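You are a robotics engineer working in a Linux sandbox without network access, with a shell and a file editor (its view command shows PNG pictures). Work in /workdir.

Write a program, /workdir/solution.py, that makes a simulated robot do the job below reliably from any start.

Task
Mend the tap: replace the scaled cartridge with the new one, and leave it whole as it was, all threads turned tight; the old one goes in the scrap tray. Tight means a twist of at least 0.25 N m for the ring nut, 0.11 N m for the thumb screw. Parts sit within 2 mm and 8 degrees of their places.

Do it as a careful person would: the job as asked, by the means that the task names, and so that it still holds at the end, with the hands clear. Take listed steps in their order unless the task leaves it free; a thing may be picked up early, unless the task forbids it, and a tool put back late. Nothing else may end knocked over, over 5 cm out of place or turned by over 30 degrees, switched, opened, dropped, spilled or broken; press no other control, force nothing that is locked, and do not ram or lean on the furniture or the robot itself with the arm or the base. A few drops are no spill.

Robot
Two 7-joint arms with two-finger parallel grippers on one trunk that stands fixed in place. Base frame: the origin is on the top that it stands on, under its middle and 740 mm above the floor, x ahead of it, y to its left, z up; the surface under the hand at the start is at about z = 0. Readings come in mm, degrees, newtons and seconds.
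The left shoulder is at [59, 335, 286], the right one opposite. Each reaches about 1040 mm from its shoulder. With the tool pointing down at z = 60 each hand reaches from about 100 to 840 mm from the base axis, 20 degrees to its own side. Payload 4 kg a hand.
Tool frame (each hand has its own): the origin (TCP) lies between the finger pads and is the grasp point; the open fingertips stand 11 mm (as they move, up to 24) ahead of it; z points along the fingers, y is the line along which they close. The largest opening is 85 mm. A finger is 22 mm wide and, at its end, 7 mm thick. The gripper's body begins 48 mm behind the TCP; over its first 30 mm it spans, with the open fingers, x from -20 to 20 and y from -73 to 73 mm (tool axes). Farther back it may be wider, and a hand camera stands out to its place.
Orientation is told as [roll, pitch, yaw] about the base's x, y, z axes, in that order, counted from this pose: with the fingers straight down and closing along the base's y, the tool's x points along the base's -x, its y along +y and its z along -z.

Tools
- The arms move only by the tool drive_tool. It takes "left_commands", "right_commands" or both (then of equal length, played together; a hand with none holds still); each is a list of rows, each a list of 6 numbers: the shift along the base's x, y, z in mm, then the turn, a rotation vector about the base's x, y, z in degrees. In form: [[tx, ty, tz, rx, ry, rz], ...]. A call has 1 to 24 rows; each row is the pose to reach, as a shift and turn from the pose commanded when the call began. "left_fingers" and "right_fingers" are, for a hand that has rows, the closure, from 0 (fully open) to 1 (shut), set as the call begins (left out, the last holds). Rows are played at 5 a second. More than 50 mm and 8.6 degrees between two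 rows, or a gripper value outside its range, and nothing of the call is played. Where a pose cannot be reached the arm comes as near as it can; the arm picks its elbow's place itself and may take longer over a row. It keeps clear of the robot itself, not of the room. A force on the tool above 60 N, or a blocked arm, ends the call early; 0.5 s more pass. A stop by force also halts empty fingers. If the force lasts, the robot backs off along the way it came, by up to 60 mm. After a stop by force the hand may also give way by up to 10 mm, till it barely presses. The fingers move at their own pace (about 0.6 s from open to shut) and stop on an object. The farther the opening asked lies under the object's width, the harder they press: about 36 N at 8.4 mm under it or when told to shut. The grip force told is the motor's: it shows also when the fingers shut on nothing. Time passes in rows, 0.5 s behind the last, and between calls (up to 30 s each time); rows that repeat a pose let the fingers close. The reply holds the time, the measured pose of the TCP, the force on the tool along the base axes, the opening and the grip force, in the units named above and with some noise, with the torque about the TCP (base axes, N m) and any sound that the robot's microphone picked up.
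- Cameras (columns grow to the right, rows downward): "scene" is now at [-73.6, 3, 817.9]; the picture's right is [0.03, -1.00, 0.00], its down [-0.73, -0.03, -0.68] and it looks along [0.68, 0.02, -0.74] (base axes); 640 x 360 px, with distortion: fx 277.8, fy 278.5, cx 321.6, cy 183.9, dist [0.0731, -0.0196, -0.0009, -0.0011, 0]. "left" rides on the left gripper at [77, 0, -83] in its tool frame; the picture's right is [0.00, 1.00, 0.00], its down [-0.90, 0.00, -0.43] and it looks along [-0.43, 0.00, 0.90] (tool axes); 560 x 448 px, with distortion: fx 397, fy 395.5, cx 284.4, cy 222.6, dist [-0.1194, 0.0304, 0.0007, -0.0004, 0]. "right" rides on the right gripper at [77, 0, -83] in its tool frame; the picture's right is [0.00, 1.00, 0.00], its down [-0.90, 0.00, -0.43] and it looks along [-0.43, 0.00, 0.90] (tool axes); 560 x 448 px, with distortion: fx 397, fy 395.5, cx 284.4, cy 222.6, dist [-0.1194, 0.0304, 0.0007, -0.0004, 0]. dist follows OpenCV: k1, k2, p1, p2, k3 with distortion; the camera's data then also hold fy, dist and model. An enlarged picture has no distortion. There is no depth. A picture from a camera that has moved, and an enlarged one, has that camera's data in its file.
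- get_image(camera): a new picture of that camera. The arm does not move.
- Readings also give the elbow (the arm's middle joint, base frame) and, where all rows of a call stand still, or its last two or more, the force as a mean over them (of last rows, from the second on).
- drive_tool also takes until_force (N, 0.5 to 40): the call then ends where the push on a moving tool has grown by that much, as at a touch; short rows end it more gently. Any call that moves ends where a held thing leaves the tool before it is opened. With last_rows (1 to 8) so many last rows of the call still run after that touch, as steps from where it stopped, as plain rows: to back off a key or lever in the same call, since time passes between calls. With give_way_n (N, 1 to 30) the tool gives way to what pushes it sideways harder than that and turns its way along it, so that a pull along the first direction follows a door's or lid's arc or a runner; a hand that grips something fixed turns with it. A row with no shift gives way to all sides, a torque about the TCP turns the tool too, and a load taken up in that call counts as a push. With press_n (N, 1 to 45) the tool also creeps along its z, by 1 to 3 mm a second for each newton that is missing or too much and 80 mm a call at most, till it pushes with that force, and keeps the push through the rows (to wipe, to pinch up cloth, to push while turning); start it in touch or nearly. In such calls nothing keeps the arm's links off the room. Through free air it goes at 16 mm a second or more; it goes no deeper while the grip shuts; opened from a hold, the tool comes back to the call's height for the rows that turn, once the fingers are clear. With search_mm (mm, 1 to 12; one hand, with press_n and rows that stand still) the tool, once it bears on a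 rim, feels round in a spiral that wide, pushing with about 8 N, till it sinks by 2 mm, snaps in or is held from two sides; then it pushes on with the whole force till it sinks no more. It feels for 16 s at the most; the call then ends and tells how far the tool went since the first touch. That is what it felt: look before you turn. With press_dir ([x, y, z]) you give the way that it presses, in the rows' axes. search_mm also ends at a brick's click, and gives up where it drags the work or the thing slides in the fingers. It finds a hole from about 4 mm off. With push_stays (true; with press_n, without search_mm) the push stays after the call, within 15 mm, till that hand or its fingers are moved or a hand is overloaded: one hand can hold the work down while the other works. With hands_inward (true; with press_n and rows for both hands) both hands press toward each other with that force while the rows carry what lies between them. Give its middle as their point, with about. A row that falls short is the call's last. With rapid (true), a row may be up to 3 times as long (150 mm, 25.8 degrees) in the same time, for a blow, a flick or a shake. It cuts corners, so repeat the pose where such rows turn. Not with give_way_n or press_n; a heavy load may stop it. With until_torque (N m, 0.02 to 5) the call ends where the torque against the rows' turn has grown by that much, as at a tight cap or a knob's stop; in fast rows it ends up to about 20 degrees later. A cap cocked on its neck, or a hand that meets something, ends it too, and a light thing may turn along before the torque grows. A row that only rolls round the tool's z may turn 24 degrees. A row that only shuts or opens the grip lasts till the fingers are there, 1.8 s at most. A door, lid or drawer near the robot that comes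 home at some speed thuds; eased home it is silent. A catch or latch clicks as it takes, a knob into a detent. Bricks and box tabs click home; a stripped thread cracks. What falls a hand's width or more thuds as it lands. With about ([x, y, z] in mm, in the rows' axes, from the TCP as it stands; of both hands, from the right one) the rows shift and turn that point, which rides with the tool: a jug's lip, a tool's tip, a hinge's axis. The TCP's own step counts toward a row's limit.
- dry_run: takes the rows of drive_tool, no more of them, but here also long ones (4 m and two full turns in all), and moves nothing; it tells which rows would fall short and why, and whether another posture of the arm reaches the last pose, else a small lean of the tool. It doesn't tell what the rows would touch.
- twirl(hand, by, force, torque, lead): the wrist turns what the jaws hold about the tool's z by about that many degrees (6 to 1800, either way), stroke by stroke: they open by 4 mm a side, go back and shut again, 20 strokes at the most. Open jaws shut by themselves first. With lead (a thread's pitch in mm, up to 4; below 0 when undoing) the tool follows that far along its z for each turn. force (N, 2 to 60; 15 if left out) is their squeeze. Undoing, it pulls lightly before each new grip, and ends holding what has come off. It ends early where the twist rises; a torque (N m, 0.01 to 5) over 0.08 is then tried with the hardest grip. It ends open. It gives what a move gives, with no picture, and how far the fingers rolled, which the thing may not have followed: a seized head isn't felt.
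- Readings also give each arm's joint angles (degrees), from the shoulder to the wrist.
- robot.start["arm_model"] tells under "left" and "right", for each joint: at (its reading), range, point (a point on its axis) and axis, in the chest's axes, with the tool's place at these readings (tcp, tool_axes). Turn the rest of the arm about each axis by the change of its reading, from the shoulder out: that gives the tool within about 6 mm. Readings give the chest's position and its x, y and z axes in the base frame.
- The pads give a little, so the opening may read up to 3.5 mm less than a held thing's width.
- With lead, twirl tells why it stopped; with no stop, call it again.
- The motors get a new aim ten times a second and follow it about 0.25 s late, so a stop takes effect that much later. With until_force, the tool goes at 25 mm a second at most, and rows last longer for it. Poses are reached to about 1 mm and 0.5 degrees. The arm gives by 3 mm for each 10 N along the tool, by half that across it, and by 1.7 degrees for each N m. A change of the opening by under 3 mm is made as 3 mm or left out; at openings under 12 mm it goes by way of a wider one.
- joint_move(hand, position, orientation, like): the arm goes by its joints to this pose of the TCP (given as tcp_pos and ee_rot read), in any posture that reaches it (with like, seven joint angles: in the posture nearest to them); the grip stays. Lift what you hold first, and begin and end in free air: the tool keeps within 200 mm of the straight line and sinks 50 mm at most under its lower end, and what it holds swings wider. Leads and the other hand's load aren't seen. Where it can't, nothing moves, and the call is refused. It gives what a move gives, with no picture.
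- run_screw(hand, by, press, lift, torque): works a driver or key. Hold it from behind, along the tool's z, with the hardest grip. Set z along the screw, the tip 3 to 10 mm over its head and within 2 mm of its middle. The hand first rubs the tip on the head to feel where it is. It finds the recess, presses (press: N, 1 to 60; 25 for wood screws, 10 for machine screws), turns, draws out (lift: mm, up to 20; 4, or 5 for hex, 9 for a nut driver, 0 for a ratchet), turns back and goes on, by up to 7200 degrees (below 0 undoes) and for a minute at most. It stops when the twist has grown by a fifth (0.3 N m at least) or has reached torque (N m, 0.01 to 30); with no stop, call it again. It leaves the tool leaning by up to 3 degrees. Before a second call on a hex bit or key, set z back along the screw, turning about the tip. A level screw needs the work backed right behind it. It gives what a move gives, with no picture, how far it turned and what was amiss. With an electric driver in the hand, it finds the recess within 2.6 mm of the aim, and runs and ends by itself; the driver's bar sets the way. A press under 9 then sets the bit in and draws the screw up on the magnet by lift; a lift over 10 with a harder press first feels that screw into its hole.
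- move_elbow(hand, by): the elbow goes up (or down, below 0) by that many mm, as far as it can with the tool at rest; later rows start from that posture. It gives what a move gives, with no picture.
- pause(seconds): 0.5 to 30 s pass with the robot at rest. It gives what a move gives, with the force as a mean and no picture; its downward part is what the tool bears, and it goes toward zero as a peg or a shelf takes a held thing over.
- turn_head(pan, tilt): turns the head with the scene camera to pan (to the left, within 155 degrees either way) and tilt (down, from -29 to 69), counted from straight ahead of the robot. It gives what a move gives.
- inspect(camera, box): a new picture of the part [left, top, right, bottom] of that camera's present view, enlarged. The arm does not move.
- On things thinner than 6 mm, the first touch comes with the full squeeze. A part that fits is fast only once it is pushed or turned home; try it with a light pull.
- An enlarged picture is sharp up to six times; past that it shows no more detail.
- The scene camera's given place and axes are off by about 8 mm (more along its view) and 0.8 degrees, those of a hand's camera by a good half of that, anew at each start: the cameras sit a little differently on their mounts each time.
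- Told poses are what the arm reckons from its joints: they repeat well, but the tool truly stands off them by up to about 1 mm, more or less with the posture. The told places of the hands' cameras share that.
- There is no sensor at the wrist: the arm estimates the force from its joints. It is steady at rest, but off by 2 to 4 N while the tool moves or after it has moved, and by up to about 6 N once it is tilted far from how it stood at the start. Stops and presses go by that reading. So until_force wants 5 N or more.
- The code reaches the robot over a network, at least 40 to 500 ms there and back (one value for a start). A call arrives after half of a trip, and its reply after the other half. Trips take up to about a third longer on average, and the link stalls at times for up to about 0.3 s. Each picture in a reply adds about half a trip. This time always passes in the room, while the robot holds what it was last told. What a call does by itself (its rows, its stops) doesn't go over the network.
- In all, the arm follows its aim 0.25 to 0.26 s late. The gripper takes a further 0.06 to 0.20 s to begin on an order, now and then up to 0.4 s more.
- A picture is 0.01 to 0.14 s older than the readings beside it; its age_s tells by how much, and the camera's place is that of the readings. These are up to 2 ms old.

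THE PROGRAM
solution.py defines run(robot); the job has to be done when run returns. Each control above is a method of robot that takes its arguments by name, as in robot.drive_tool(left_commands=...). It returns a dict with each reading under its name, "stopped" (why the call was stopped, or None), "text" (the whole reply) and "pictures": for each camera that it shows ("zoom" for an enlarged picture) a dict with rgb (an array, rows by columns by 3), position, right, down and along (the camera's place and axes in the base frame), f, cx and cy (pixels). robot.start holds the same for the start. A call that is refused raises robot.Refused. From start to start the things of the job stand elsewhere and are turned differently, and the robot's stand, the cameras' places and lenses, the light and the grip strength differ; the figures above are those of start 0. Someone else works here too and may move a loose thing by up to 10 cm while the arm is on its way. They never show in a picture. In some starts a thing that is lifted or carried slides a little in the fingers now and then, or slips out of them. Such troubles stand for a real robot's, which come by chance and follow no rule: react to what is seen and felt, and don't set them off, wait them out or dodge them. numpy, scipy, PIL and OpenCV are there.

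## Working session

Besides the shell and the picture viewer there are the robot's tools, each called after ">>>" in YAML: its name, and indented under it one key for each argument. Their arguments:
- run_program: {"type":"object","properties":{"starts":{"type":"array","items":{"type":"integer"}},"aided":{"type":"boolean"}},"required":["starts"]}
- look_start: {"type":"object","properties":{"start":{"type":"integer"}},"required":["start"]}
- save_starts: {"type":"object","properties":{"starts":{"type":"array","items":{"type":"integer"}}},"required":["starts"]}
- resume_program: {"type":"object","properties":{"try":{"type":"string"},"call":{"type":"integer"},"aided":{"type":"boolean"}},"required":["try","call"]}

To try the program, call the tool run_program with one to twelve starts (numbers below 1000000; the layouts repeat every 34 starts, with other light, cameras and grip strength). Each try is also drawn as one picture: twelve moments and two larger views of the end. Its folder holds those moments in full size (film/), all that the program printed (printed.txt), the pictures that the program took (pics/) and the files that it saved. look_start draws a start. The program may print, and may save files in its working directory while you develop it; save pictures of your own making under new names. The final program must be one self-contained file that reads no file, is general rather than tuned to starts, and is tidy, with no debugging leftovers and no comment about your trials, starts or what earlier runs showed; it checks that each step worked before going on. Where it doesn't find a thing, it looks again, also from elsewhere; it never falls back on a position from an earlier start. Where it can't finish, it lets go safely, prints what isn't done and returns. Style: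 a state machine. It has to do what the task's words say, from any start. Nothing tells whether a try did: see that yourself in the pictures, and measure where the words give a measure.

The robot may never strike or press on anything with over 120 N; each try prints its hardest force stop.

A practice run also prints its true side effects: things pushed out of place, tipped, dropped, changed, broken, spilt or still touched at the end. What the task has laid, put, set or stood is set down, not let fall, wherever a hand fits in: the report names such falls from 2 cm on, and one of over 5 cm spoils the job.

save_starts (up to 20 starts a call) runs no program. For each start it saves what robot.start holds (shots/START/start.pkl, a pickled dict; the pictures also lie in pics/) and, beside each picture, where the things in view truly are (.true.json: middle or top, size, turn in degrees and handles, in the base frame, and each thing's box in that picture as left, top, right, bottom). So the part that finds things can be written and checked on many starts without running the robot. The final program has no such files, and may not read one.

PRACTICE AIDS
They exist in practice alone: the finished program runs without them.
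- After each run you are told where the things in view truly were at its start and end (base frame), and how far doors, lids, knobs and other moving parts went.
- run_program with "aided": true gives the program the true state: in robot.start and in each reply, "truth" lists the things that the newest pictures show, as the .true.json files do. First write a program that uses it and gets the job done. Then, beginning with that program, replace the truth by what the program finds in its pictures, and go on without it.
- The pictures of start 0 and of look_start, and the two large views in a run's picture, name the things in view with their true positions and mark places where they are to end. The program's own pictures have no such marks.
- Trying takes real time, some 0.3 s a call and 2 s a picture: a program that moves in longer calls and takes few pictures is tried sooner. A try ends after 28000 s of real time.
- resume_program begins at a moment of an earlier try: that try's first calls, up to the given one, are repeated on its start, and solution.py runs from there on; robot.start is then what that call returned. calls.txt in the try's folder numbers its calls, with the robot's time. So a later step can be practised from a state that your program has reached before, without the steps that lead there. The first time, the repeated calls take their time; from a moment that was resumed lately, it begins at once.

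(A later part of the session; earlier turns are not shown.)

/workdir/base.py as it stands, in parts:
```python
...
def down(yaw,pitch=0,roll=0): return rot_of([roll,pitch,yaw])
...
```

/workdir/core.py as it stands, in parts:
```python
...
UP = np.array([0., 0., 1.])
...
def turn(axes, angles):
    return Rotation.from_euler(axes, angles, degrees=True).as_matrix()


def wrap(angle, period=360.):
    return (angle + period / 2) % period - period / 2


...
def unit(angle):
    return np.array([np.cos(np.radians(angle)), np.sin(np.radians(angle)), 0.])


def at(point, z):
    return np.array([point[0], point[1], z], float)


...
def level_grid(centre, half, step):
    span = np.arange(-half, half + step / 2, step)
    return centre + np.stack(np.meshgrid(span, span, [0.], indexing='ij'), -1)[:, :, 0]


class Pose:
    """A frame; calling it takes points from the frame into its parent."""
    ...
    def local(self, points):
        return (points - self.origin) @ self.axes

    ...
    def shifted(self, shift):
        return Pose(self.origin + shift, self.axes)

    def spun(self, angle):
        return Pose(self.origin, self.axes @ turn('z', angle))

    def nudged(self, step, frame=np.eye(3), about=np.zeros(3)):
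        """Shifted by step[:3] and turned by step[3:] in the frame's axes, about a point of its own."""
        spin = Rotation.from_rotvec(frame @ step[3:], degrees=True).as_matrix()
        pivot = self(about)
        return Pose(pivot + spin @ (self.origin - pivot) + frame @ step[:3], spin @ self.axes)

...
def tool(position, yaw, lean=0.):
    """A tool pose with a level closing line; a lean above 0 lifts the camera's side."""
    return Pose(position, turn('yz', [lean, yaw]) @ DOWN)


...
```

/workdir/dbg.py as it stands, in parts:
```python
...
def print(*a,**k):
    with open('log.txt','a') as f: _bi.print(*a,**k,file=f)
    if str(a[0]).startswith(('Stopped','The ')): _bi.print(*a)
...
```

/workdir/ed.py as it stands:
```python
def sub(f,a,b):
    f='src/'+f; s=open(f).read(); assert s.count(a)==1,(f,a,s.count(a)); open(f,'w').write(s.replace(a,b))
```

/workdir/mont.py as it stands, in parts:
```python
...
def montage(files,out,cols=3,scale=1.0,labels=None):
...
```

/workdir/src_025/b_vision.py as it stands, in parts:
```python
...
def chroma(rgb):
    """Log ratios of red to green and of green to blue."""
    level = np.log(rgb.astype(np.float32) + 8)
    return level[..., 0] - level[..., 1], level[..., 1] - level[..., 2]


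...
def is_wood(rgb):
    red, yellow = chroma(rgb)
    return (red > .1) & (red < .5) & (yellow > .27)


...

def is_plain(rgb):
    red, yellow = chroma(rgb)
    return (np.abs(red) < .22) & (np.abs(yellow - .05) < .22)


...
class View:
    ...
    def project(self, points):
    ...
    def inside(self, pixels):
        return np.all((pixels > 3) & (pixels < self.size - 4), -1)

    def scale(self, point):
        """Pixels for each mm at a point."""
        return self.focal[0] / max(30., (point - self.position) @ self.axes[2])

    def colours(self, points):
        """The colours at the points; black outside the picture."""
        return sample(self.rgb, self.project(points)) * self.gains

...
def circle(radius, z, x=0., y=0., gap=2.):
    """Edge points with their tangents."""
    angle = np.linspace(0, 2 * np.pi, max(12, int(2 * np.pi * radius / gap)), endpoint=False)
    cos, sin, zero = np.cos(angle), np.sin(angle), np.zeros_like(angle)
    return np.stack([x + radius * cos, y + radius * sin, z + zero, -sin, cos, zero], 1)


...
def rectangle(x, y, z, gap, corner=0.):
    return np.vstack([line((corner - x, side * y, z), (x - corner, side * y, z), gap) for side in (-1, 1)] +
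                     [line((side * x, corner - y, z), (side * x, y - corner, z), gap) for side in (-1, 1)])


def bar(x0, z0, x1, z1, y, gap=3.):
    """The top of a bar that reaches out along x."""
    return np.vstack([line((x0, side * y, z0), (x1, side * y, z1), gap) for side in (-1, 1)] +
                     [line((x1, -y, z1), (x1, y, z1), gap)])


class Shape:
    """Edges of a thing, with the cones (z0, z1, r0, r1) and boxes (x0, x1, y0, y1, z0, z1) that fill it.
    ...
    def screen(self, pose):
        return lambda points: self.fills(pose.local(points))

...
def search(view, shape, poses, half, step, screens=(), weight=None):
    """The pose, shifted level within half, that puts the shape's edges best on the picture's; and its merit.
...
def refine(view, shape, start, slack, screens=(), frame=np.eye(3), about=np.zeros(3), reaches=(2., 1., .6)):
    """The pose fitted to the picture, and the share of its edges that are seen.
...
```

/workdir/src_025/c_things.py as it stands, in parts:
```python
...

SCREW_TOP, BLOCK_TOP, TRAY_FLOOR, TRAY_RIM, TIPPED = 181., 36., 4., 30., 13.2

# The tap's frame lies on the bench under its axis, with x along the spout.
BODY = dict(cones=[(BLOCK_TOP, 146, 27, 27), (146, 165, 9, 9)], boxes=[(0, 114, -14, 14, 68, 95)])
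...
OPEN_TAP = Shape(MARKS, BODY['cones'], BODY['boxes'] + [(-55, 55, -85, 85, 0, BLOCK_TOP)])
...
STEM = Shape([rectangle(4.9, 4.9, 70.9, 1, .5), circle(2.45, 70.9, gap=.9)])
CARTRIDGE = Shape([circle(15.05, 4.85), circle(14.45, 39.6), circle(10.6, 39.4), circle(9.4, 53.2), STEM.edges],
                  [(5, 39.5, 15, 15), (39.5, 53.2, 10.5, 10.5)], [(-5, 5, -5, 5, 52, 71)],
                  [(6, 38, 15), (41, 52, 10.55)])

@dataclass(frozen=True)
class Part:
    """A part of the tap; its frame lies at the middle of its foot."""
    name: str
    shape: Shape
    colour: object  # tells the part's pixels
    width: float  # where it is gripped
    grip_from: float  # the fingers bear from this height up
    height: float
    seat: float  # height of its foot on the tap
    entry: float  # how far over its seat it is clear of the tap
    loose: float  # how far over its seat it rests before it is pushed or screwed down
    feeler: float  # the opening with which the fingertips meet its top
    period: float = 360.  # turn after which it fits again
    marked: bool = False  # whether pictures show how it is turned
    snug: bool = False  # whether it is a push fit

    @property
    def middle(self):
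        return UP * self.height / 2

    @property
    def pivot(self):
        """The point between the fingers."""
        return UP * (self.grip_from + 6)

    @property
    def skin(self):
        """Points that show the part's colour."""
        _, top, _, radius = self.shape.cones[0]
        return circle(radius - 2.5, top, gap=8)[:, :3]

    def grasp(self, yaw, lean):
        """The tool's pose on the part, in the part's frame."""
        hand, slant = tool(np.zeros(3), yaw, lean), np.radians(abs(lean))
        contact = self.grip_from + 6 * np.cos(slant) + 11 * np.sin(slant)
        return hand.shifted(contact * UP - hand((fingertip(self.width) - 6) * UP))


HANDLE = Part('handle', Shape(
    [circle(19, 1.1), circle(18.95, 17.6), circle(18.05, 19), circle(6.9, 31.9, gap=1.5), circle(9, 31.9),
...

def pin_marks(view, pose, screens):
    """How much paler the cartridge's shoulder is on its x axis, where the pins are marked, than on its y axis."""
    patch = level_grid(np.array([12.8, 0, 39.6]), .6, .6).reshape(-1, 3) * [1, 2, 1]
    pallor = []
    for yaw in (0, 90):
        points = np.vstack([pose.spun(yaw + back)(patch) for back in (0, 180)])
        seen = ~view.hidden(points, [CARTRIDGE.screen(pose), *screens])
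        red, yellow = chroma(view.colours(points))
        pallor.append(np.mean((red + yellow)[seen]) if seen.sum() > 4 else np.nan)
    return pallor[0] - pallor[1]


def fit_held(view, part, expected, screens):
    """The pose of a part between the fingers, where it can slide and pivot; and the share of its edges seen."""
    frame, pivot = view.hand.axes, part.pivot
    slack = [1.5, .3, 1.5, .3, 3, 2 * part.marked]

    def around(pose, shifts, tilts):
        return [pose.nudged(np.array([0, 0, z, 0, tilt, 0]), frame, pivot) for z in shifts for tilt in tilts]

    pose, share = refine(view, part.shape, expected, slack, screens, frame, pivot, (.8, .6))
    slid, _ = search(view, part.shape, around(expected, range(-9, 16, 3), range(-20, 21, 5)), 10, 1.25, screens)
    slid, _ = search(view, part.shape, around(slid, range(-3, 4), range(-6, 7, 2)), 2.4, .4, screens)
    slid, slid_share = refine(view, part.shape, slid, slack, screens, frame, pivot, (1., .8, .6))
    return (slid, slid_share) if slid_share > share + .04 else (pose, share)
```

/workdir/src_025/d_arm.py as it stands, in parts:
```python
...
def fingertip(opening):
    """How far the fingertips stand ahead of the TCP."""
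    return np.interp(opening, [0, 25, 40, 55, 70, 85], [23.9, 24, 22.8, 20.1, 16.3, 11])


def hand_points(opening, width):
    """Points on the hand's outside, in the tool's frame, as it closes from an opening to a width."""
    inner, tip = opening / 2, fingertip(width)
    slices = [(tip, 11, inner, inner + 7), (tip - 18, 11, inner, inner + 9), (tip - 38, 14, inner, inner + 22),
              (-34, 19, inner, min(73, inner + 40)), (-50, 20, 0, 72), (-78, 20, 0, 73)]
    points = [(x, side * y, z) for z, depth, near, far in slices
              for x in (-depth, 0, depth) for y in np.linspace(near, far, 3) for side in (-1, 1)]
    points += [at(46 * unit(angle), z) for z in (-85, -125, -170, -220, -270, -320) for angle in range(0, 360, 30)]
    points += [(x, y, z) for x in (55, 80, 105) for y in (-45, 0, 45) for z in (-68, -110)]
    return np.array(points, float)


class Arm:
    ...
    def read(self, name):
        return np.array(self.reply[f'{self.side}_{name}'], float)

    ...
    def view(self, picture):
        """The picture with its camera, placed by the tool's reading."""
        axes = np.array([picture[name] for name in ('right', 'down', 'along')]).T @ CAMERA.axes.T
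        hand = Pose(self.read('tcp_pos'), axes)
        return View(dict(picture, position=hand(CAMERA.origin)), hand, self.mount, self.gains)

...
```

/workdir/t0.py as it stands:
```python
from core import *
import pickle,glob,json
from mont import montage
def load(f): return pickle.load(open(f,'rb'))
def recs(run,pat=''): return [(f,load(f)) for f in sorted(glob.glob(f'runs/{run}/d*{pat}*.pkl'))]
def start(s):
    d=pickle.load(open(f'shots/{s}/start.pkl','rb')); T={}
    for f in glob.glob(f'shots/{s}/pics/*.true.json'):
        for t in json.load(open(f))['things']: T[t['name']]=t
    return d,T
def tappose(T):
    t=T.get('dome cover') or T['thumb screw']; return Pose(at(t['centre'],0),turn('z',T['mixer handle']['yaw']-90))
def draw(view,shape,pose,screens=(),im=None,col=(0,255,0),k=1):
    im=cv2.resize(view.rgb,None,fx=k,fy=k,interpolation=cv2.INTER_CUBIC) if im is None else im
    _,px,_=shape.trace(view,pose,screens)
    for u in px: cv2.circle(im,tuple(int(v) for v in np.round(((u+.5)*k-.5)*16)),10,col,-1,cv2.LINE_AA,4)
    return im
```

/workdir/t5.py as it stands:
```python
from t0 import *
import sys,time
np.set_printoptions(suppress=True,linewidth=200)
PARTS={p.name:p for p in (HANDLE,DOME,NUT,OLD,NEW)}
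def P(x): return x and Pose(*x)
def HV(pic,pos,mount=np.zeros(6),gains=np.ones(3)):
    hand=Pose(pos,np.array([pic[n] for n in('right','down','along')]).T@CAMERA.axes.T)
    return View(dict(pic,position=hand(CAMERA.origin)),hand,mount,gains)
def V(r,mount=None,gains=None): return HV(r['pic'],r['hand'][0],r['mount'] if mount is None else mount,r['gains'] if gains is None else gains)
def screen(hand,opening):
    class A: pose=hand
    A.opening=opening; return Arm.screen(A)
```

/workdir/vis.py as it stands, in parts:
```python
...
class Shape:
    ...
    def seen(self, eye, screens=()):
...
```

```bash
cd /workdir; python3 - <<'EOF'
from ed import sub
s=open('src/c_things.py').read()
a=s.index('@dataclass(frozen=True)\nclass Part:')
new='''@dataclass(frozen=True)
class Part:
    """A part of the tap; its frame lies at the middle of its foot."""
    name: str
    shape: Shape
    colour: object  # tells the part's pixels
    width: float  # where it is gripped
    grip_from: float  # the fingers bear from this height up
    height: float
    seat: float  # height of its foot on the tap
    entry: float  # how far over its seat it is clear of the tap
    loose: float  # how far over its seat it rests before it is pushed or screwed down
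    feeler: float  # the opening with which the fingertips meet its top
    waist: tuple  # the point where it is gripped when it has fallen over
    girth: float  # its width there
    rests: tuple = (0, 90, 180)  # the turns about its y axis in which it can lie on the bench
    period: float = 15.  # turn after which it fits again
    marked: bool = False  # whether pictures show how it is turned
    snug: bool = False  # whether it is a push fit

    @property
    def middle(self):
        return UP * self.height / 2

    @property
    def radius(self):
        """Of the level circle round its middle that holds it, however it lies."""
        return np.linalg.norm(self.shape.edges[:, :3] - self.middle, axis=1).max()

    @property
    def skin(self):
        """Points that show the part's colour."""
        _, top, _, radius = self.shape.cones[0]
        return circle(radius - 2.5, top, gap=6)[:, :3]

    def pitch(self, pose):
        """Which of its rests the pose is."""
        return min(self.rests, key=lambda pitch: abs(pitch - pose.tilt))

    def lie(self, pitch):
        """Its pose on the ground in that rest, with its middle over the origin."""
        axes = turn('y', -pitch)
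        return Pose(at(-axes @ self.middle, -(self.shape.edges[:, :3] @ axes[2]).min() if pitch else 0), axes)

    def grasp(self, yaw, lean):
        """The tool's pose on the upright part, in the part's frame."""
        hand, slant = tool(np.zeros(3), yaw, lean), np.radians(abs(lean))
        contact = self.grip_from + 6 * np.cos(slant) + 11 * np.sin(slant)
        return hand.shifted(contact * UP - hand(pad_point(self.width)))

    def clasp(self, yaw, angle, pitches):
        """The tool's pose on its waist, coming from that angle off its axis; clear of the ground in these rests."""
        hand = tool(np.zeros(3), yaw, -angle if yaw else angle)
        hand = hand.shifted(self.waist - hand(pad_point(self.girth)))
        for lie in map(self.lie, pitches):
            corners = lie(hand([[x, 0, fingertip(self.girth)] for x in (-11, 11)]))
            hand = hand.shifted(lie.axes[2] * max(0, 1.5 - corners[:, 2].min()))
        return hand


SCREW = Part('thumb screw', Shape(
    [circle(9.9, 4.2, gap=1.2), circle(9.9, 16, gap=1.2), circle(6.9, 17, gap=1.2), circle(2.3, -7, gap=1.2)],
    [(4, 16.8, 10, 10), (-7, 4, 2.6, 2.6)], flanks=[(5, 15, 9.9), (-6, 3, 2.3)]),
    is_plain, width=20, grip_from=5, height=17, seat=164, entry=16, loose=2.7, feeler=0,
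    waist=(0, 0, 9), girth=20, rests=(90, 180))
HANDLE = Part('handle', Shape(
    [circle(19, 1.1), circle(18.95, 17.6), circle(18.05, 19), circle(2.9, 19, gap=1.2), rectangle(5.4, 5.4, 0, 1.4, .5),
     bar(22, 15, 84.8, 23, 9), bar(22, 8.6, 85.5, 16.6, 9)],
    [(.5, 18.8, 19, 19), (18, 31, 10, 10)], [(x, x + 8, -9, 9, 6.4 + x / 7.85, 12.4 + x / 7.85) for x in range(20, 80, 8)],
    [(2, 16, 19)]),
    is_plain, width=38, grip_from=3, height=32, seat=149, entry=21, loose=0, feeler=0,
    waist=(48, 0, 15), girth=18, rests=(0, 176), period=360, marked=True)
DOME = Part('dome cover', Shape(
    [circle(25.45, .5), circle(23.6, 0), circle(25.45, 23), circle(14, 30.2, gap=1.5), circle(11.2, 30.2, gap=1.5)],
    [(0, 23, 25.5, 25.5), (23, 30, 25.5, 14)], flanks=[(1, 22, 25.4)]),
    is_plain, width=51, grip_from=4, height=30, seat=116, entry=52, loose=4, feeler=25,
    waist=(0, 0, 12), girth=51, snug=True)
NUT = Part('ring nut', Shape(
    [circle(22, -.2), circle(19, -.2), circle(21.7, 18.7), circle(11.9, 18.7, gap=1.2)],
    [(0, 18.7, 22, 22)], flanks=[(1, 17, 22)]),
    is_gold, width=44, grip_from=3.5, height=19, seat=119, entry=50, loose=4.4, feeler=28, waist=(0, 0, 9.5), girth=44)
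OLD, NEW = (Part(name, CARTRIDGE, colour, width=21, grip_from=41, height=71, seat=93, entry=43, loose=27.5, feeler=0,
                 waist=(0, 0, 26), girth=30, rests=(0, 90), period=180, marked=True, snug=True)
            for name, colour in (('scaled cartridge', is_brown), ('new cartridge', is_blue)))


@dataclass(frozen=True)
class Thread:
    """Something that the fingers screw down."""
    part: Part
    grip_height: float  # of the TCP
    turns: float
    pitch: float
    tight: float  # N m

    @property
    def name(self):
        return self.part.name


SCREW_THREAD = Thread(SCREW, grip_height=193.5, turns=4, pitch=.7, tight=.15)
NUT_THREAD = Thread(NUT, grip_height=143.5, turns=3, pitch=1.45, tight=.35)


def locate(view, part, poses, half, screens):
    """The likeliest of the poses, shifted level within half; and its merit."""
    def tinted(pose, shifts):
        return np.sqrt(part.colour(view.colours(pose(part.skin) + shifts)).mean(1))

    tile = min(half, 24)
    tiled = [pose.shifted(shift) for pose in poses for shift in level_grid(np.zeros(3), half - tile, 2 * tile).reshape(-1, 3)]
    tiled = [pose for pose in tiled if view.inside(view.project(pose(part.middle)))] or poses
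    return search(view, part.shape, tiled, tile, max(1., tile / 12), screens, tinted)


def stance(view, part, pose, slopes, screens):
    """The pose, or one tipped by one of the slopes: a part may lean on something, a cartridge on its rim."""
    def lowest(pose):
        return min(pose.z, pose(part.shape.edges[:, :3])[:, 2].min())

    tipped = [pose.nudged(np.r_[0, 0, 0, slope * unit(way)], about=part.middle) for slope in slopes for way in range(0, 360, 15)]
    tipped = [other.shifted(max(0, lowest(pose) - lowest(other)) * UP) for other in tipped]
    return search(view, part.shape, [pose, *tipped], 7, .7, screens)[0]


def swivel(view, part, pose, yaws, screens):
    """The pose, turned about the vertical by the best of the yaws."""
    turned = [pose.nudged(np.r_[np.zeros(5), yaw], about=part.middle) for yaw in yaws]
    return search(view, part.shape, turned, 2, .5, screens)[0]


def settle(view, part, pose, screens):
    """The pose fitted to the picture, and the share of its edges that are seen; 0 if the colour is wrong."""
    give = float(pose.tilt > 5)
    pose, share = refine(view, part.shape, pose, [2, 2, give / 2, give, give, 3 * max(give, part.marked)], screens,
                         about=part.middle)
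    return pose, share * (part.colour(view.colours(pose(part.skin))).mean() > .2)


def recognise(view, part, spot, half, screens):
    """The part's pose within half of a spot on the ground, however it lies there; and the share of its edges seen."""
    fits = []
    for pitch in part.rests:
        yaws = range(0, 360, 10) if pitch == 90 else range(0, 360, 60) if part is HANDLE else [0]
        pose, _ = locate(view, part, [Pose(spot, turn('z', yaw)) @ part.lie(pitch) for yaw in yaws], half, screens)
        if pitch == 90 or part is HANDLE:
            pose = swivel(view, part, pose, range(-8, 9, 2) if pitch == 90 else range(0, 360, 2), screens)
        elif part.shape is CARTRIDGE:
            pose = stance(view, part, pose, [TIPPED], screens)
            pose, _ = search(view, STEM, [pose.spun(yaw) for yaw in range(0, 90, 3)], 2, .5, screens)
        fits.append(settle(view, part, pose, screens))
    pose, share = max(fits, key=lambda fit: fit[1])
    if share < SURE:
        for other, _ in fits:
            other = swivel(view, part, stance(view, part, other, (8, 16, 24), screens), range(-8, 9, 2), screens)
            leaning, leaning_share = settle(view, part, other, screens)
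            if leaning_share > share + .1:
                pose, share = leaning, leaning_share - .05
    if part is NEW and not part.pitch(pose) and pin_marks(view, pose, screens) < 0:
        pose = pose.spun(90)
    return pose, share


'''
b=s.index('def pin_marks')
rest=s[b:]
rest=rest.replace('''def fit_held(view, part, expected, screens):
    """The pose of a part between the fingers, where it can slide and pivot; and the share of its edges seen."""
    frame, pivot = view.hand.axes, part.pivot
''','''def fit_held(view, part, expected, width, screens):
    """The pose of a part between the fingers, where it can slide and pivot; and the share of its edges seen."""
    frame, pivot = view.hand.axes, expected.local(view.hand(pad_point(width)))
''')
s=s[:a]+new+rest
s=s.replace("SCREW_TOP, BLOCK_TOP, TRAY_FLOOR, TRAY_RIM, TIPPED = 181., 36., 4., 30., 13.2\n","SCREW_TOP, BLOCK_TOP, TRAY_FLOOR, TRAY_RIM, TIPPED = 181., 36., 4., 30., 13.2\nSEEN, SURE = .45, .6  # shares of a part's edges that a picture has to show\n")
open('src/c_things.py','w').write(s)
sub('d_arm.py','''def hand_points(''','''def pad_point(width):
    """The point of the tool's axis at which the pads take a thing of that width."""
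    return (fingertip(width) - 6) * UP


def hand_points(''')
sub('b_vision.py',"return (red > .1) & (red < .5) & (yellow > .27)","return (red > .1) & (red < .5) & (yellow > .27) & (yellow < .8)")
EOF
./build.sh -n
cat > u3.py <<'EOF'
from t5 import *
PARTS['thumb screw']=SCREW; PARTS['mixer handle']=HANDLE
def tcentre(part,pose): return pose({SCREW:[0,0,5],HANDLE:[33.3,0,12.5]}.get(part,part.middle))
def test(run,k,name,half=24):
    r=load(f'runs/{run}/d{k:03d}.pkl'); v=V(r); part=PARTS[name]; t=r['truth'][name]; tap=P(r['tap'])
    sc=[screen(v.hand,r['width']),OPEN_TAP.screen(tap)]
    t0=time.time(); pose,sh=recognise(v,part,at(t['centre'],tap.z),48 if part is HANDLE else half,sc)
    print(run,k,name,'share %.2f'%sh,'tilt %.0f/%d'%(pose.tilt,t['tilt']),'err',(tcentre(part,pose)-t['centre']).round(1),'%.1fs'%(time.time()-t0))
    c=v.project(pose(part.middle) if part is not HANDLE else tcentre(part,pose)); h=int((60 if part is HANDLE else part.radius+6)*v.scale(pose.origin)); k_=max(1,200//h+1)
    im=np.pad(draw(v,part.shape,pose,sc,k=k_),((900,900),(900,900),(0,0))); c=(c*k_+900).astype(int); h*=k_
    return cv2.resize(im[c[1]-h:c[1]+h,c[0]-h:c[0]+h],(400,400),interpolation=cv2.INTER_AREA)
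if __name__=='__main__':
  ims=[test(*a) for a in [('029_start4',47,'new cartridge'),('029_start4',48,'ring nut'),('029_start4',49,'dome cover'),('029_start4',50,'mixer handle'),('029_start4',51,'thumb screw'),('030_start4',54,'ring nut'),('030_start4',54,'dome cover'),('030_start4',54,'mixer handle')]]
  montage(ims,'o.png',4,1)
EOF
python3 u3.py
```

```text
029_start4 47 new cartridge share 0.54 tilt 89/90 err [ 0.1 -0.6  0.2] 3.9s
029_start4 48 ring nut share 0.83 tilt 0/0 err [-1.6 -1.1 -1. ] 1.0s
029_start4 49 dome cover share 0.21 tilt 91/90 err [-2.9  1.3 -0.1] 5.6s
029_start4 50 mixer handle share 0.76 tilt 177/176 err [ 0.4 -1.4 -1.1] 4.6s
029_start4 51 thumb screw share 0.66 tilt 178/180 err [ 0.3 -0.7 -0.6] 0.5s
030_start4 54 ring nut share 0.76 tilt 157/159 err [-0.1 -0.9 -0.5] 4.1s
030_start4 54 dome cover share 0.74 tilt 180/180 err [-0.4 -2.  -0.5] 0.8s
030_start4 54 mixer handle share 0.49 tilt 0/16 err [ 0.2 -3.7  4. ] 8.1s
```

View /workdir/o.png

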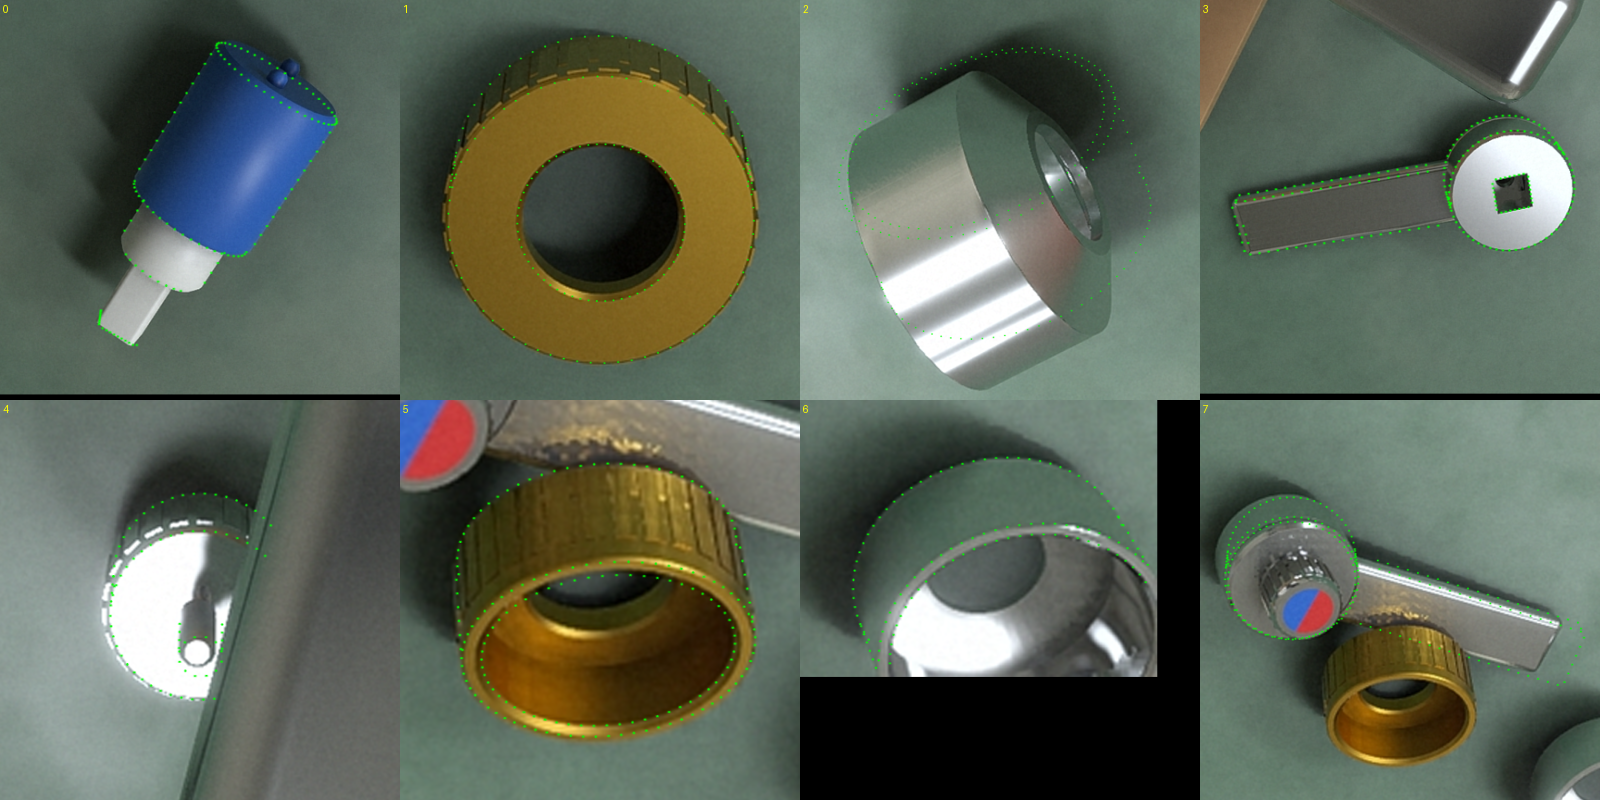

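```bash
cd /workdir; cat > u4.py <<'EOF'
from t5 import *
r=load('runs/029_start4/d049.pkl'); v=V(r); part=DOME; t=r['truth']['dome cover']; tap=P(r['tap']); spot=at(t['centre'],tap.z)
for yaw in range(0,360,20):
    poses=[Pose(spot,turn('z',y))@part.lie(90) for y in (yaw,yaw+10)]
    a,m=locate(v,part,poses,24,[]); b,m2=search(v,part.shape,poses,24,2); c,m3=search(v,part.shape,[Pose(spot,turn('z',y))@part.lie(90) for y in range(yaw,yaw+20,5)],24,1.2)
    out=[settle(v,part,swivel(v,part,p,range(-8,9,2),[]),[]) for p in (a,b,c)]
    print(yaw,np.round([m,m2,m3],2),[round(float(o[1]),2) for o in out],round(part.colour(v.colours(out[2][0](part.skin))).mean(),2))
r=load('runs/030_start4/d054.pkl'); v=V(r); part=HANDLE; t=r['truth']['mixer handle']
p=Pose(at(np.array(t['centre'])-33*unit(t['yaw']-90),tap.z),turn('z',t['yaw']-90))
for sl in (8,16,24):
    q=stance(v,part,p,[sl],[]); print(q.origin,q.tilt,search(v,part.shape,[q],1,.7)[1],settle(v,part,q,[])[1])
EOF
python3 u4.py
```

```text
0 [0.21 0.22 0.19] [0.15, 0.15, 0.19] 0.79
20 [0.18 0.22 0.18] [0.19, 0.19, 0.17] 0.75
40 [0.14 0.15 0.13] [0.12, 0.12, 0.12] 0.83
60 [0.15 0.16 0.15] [0.15, 0.15, 0.21] 0.83
80 [0.08 0.08 0.1 ] [0.11, 0.11, 0.2] 0.96
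100 [0.27 0.31 0.28] [0.46, 0.46, 0.45] 0.79
120 [0.12 0.13 0.14] [0.19, 0.08, 0.17] 0.92
140 [0.17 0.22 0.18] [0.1, 0.1, 0.1] 0.54
160 [0.21 0.23 0.21] [0.18, 0.18, 0.2] 0.83
180 [0.28 0.3  0.26] [0.21, 0.21, 0.21] 0.88
200 [0.21 0.22 0.21] [0.19, 0.19, 0.19] 0.92
220 [0.15 0.16 0.13] [0.12, 0.12, 0.18] 0.88
240 [0.12 0.14 0.11] [0.1, 0.1, 0.12] 0.88
260 [0.13 0.13 0.14] [0.08, 0.08, 0.27] 0.88
280 [0.26 0.38 0.41] [0.69, 0.69, 0.69] 0.38
300 [0.19 0.2  0.19] [0.13, 0.13, 0.15] 0.88
320 [0.27 0.29 0.24] [0.16, 0.16, 0.16] 0.92
340 [0.19 0.21 0.17] [0.15, 0.13, 0.12] 0.83
[ 529.16133227 -132.75539048    1.05498988] 8.000000000000027 0.39580988316040583 0.5868922220400514
[ 528.93256381 -130.38694152    6.28558704] 15.999999999999972 0.4254822244640374 0.6392075127888277
[ 527.6017544  -129.55239162    8.8522342 ] 23.999999999999975 0.3439150859922055 0.5098501103591258
```

```bash
cd /workdir; python3 - <<'EOF'
from ed import sub
sub('b_vision.py','''def is_plain(rgb):
    red, yellow = chroma(rgb)
    return (np.abs(red) < .22) & (np.abs(yellow - .05) < .22)''','''def is_chrome(rgb):
    """Chrome is grey, or green where it mirrors the bench."""
    red, yellow = chroma(rgb)
    return (np.abs(red + .05) < .27) & (np.abs(yellow - .07) < .25)''')
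s=open('src/c_things.py').read().replace('is_plain','is_chrome'); open('src/c_things.py','w').write(s)
sub('c_things.py','''            other = swivel(view, part, stance(view, part, other, (8, 16, 24), screens), range(-8, 9, 2), screens)
            leaning, leaning_share = settle(view, part, other, screens)
''','''            tipped = [stance(view, part, other.nudged(np.r_[np.zeros(5), yaw], about=part.middle), (8, 16, 24), screens)
                      for yaw in ((-6, -3, 0, 3, 6) if part is HANDLE else (0,))]
            leaning, leaning_share = max((settle(view, part, one, screens) for one in tipped), key=lambda fit: fit[1])
''')
sub('c_things.py','circle(19, -.2)','circle(19.9, -.2)')
sub('c_things.py','circle(2.3, -7, gap=1.2)','circle(1.8, -7, gap=1.2)')
sub('c_things.py','(-6, 3, 2.3)','(-6, 3, 2)')
sub('c_things.py','(-7, 4, 2.6, 2.6)','(-7, 4, 2.3, 2.3)')
EOF
./build.sh -n; python3 u3.py
cat > u5.py <<'EOF'
# all recorded zooms with truth: recognise vs truth
from u3 import *
from multiprocessing import Pool
def one(a):
    f,name=a; r=load(f); v=V(r); part=PARTS[name]; t=r['truth'][name]; tap=P(r['tap'])
    sc=[screen(v.hand,r['width']),OPEN_TAP.screen(tap)]
    t0=time.time(); pose,sh=recognise(v,part,at(tcentre(part,Pose([0,0,0]))*0+t['centre'],tap.z),48 if part is HANDLE else 24,sc)
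    e=(tcentre(part,pose)-t['centre']); dy=wrap(pose.yaw+90*(part is HANDLE)-t['yaw'],part.period) if part.marked and t['tilt']<20 else 0
    return f"{f[5:]} {name[:6]} {sh:.2f} t{pose.tilt:.0f}/{t['tilt']} e{e.round(1)} dy{dy:.1f} {time.time()-t0:.0f}s"
if __name__=='__main__':
    jobs=[]
    for run in sys.argv[1:]:
        prev=None
        for f,r in recs(run):
            if r['state'].startswith('fetch') and r['kind']=='inspect' and prev['kind']=='get_image':
                name=r['state'][10:]; name={'handle':'mixer handle'}.get(name,name)
                if name in r['truth']: jobs.append((f,name))
            prev=r
    with Pool(4) as p:
        for o in p.map(one,jobs): print(o)
EOF
nproc; python3 u5.py 025_start4 025_start7 025_start20 025_start21 025_start27 025_start29 025_start33 025_start6 025_start9
```

```text
029_start4 47 new cartridge share 0.54 tilt 89/90 err [ 0.1 -0.6  0.2] 4.0s
029_start4 48 ring nut share 0.83 tilt 0/0 err [-1.6 -1.1 -1. ] 1.1s
029_start4 49 dome cover share 0.69 tilt 90/90 err [ 0.3 -0.3  0.6] 1.4s
029_start4 50 mixer handle share 0.76 tilt 177/176 err [ 0.4 -1.4 -1.1] 5.0s
029_start4 51 thumb screw share 0.73 tilt 178/180 err [ 0.2 -0.7 -0.8] 0.6s
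030_start4 54 ring nut share 0.81 tilt 156/159 err [ 0.3 -0.9 -0.4] 4.2s
030_start4 54 dome cover share 0.74 tilt 180/180 err [-0.4 -2.  -0.5] 0.8s
030_start4 54 mixer handle share 0.60 tilt 16/16 err [-1.  -1.   2.3] 19.9s
2
025_start4/d027.pkl new ca 0.81 t0/0 e[-0.6 -1.1 -1. ] dy-0.1 3s
025_start4/d032.pkl ring n 0.81 t0/0 e[-0.5 -0.8 -1. ] dy0.0 2s
025_start4/d035.pkl ring n 0.75 t0/0 e[-0.6 -1.2 -1. ] dy0.0 2s
025_start4/d040.pkl dome c 0.60 t0/0 e[-1.1 -1.2 -0.5] dy0.0 11s
025_start4/d046.pkl mixer  0.64 t0/0 e[-1.4 -0.5 -1. ] dy-1.1 11s
025_start7/d029.pkl new ca 0.79 t0/0 e[-1.  -0.2 -0.9] dy0.3 4s
025_start7/d034.pkl ring n 0.89 t0/0 e[-0.7 -0.3 -0.9] dy0.0 3s
025_start7/d039.pkl dome c 0.73 t0/0 e[-0.2 -0.1 -0.4] dy0.0 4s
025_start7/d045.pkl mixer  0.70 t0/0 e[-0.2  0.  -0.9] dy-0.6 11s
025_start20/d027.pkl new ca 0.80 t0/0 e[-0.1  0.3 -0.8] dy-0.2 3s
025_start20/d032.pkl ring n 0.86 t0/0 e[-0.3  0.1 -0.8] dy0.0 1s
025_start20/d037.pkl dome c 0.67 t0/0 e[-0.9  0.4 -0.3] dy0.0 4s
025_start20/d043.pkl mixer  0.63 t0/0 e[-0.2  0.4 -0.8] dy-0.1 11s
025_start21/d027.pkl new ca 0.83 t0/0 e[ 0.1 -0.7 -0.9] dy0.5 4s
025_start21/d032.pkl ring n 0.88 t0/0 e[-1.  -0.6 -0.9] dy0.0 2s
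025_start21/d037.pkl dome c 0.60 t0/0 e[-0.7 -0.1 -0.4] dy0.0 3s
025_start21/d043.pkl mixer  0.63 t0/0 e[-1.  -0.1 -0.9] dy-1.2 12s
025_start27/d029.pkl new ca 0.76 t0/0 e[-0.4  0.4 -0.6] dy0.0 2s
025_start27/d034.pkl ring n 0.87 t0/0 e[-0.4 -0.  -0.6] dy0.0 3s
025_start27/d037.pkl ring n 0.87 t0/0 e[-0.5  0.9 -0.6] dy0.0 3s
025_start27/d042.pkl dome c 0.66 t0/0 e[-0.   0.4 -0.1] dy0.0 3s
025_start27/d048.pkl mixer  0.65 t0/0 e[-0.2 -0.1 -0.6] dy-0.3 12s
025_start29/d027.pkl new ca 0.83 t0/0 e[ 0.1 -0.3 -0.6] dy-0.4 1s
025_start29/d032.pkl ring n 0.91 t0/0 e[-0.6 -0.5 -0.6] dy0.0 1s
025_start29/d036.pkl ring n 0.90 t0/0 e[ 0.2  0.2 -0.6] dy0.0 2s
025_start29/d041.pkl dome c 0.72 t0/0 e[ 0.2 -0.2 -0.1] dy0.0 3s
025_start29/d047.pkl mixer  0.75 t0/0 e[ 0.7 -0.2 -0.6] dy0.3 9s
025_start33/d014.pkl mixer  0.00 t0/0 e[33.3  0.  -0.6] dy42.0 19s
025_start33/d016.pkl mixer  0.00 t0/0 e[33.3  0.  -0.6] dy42.0 18s
025_start33/d018.pkl mixer  0.00 t0/0 e[33.3  0.  -0.6] dy42.0 16s
025_start33/d020.pkl mixer  0.00 t0/0 e[33.3  0.  -0.6] dy42.0 16s
025_start33/d022.pkl mixer  0.00 t0/0 e[33.3  0.  -0.6] dy42.0 11s
025_start33/d024.pkl mixer  0.85 t0/0 e[-0.1  0.2 -0.6] dy0.0 8s
025_start33/d027.pkl mixer  0.84 t0/0 e[-0.   0.2 -0.6] dy-0.0 8s
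025_start33/d030.pkl mixer  0.84 t0/0 e[-0.1  0.3 -0.6] dy0.0 11s
025_start33/d033.pkl mixer  0.86 t0/0 e[-0.   0.3 -0.6] dy0.0 11s
025_start33/d036.pkl mixer  0.84 t0/0 e[-0.2  0.3 -0.6] dy-0.0 10s
025_start33/d039.pkl mixer  0.83 t0/0 e[-0.3  0.2 -0.6] dy-0.0 12s
025_start6/d024.pkl scaled 0.17 t13/90 e[-3.4  5.2 20.1] dy0.0 2s
025_start6/d027.pkl scaled 0.00 t0/90 e[ 0.   0.  20.1] dy0.0 2s
025_start6/d029.pkl scaled 0.51 t91/90 e[-1.4 -1.1 -0.3] dy0.0 6s
025_start6/d031.pkl scaled 0.51 t89/90 e[-0.6 -1.7 -0.1] dy0.0 3s
025_start6/d033.pkl scaled 0.30 t77/90 e[-14.2  -1.9   6.5] dy0.0 4s
025_start6/d035.pkl scaled 0.00 t0/90 e[ 0.   0.  20.1] dy0.0 1s
025_start6/d037.pkl scaled 0.00 t0/90 e[ 0.   0.  20.1] dy0.0 1s
025_start6/d039.pkl scaled 0.00 t0/90 e[ 0.   0.  20.1] dy0.0 1s
025_start6/d041.pkl scaled 0.00 t0/90 e[ 0.   0.  20.1] dy0.0 1s
025_start9/d014.pkl mixer  0.80 t176/176 e[-1.2  0.  -0.4] dy0.0 8s
025_start9/d017.pkl mixer  0.19 t24/176 e[71.1 15.8 21.3] dy0.0 24s
025_start9/d019.pkl mixer  0.77 t177/176 e[-1.7 -0.4  0.2] dy0.0 5s
025_start9/d022.pkl mixer  0.76 t177/176 e[-1.5  0.1  0.3] dy0.0 4s
```

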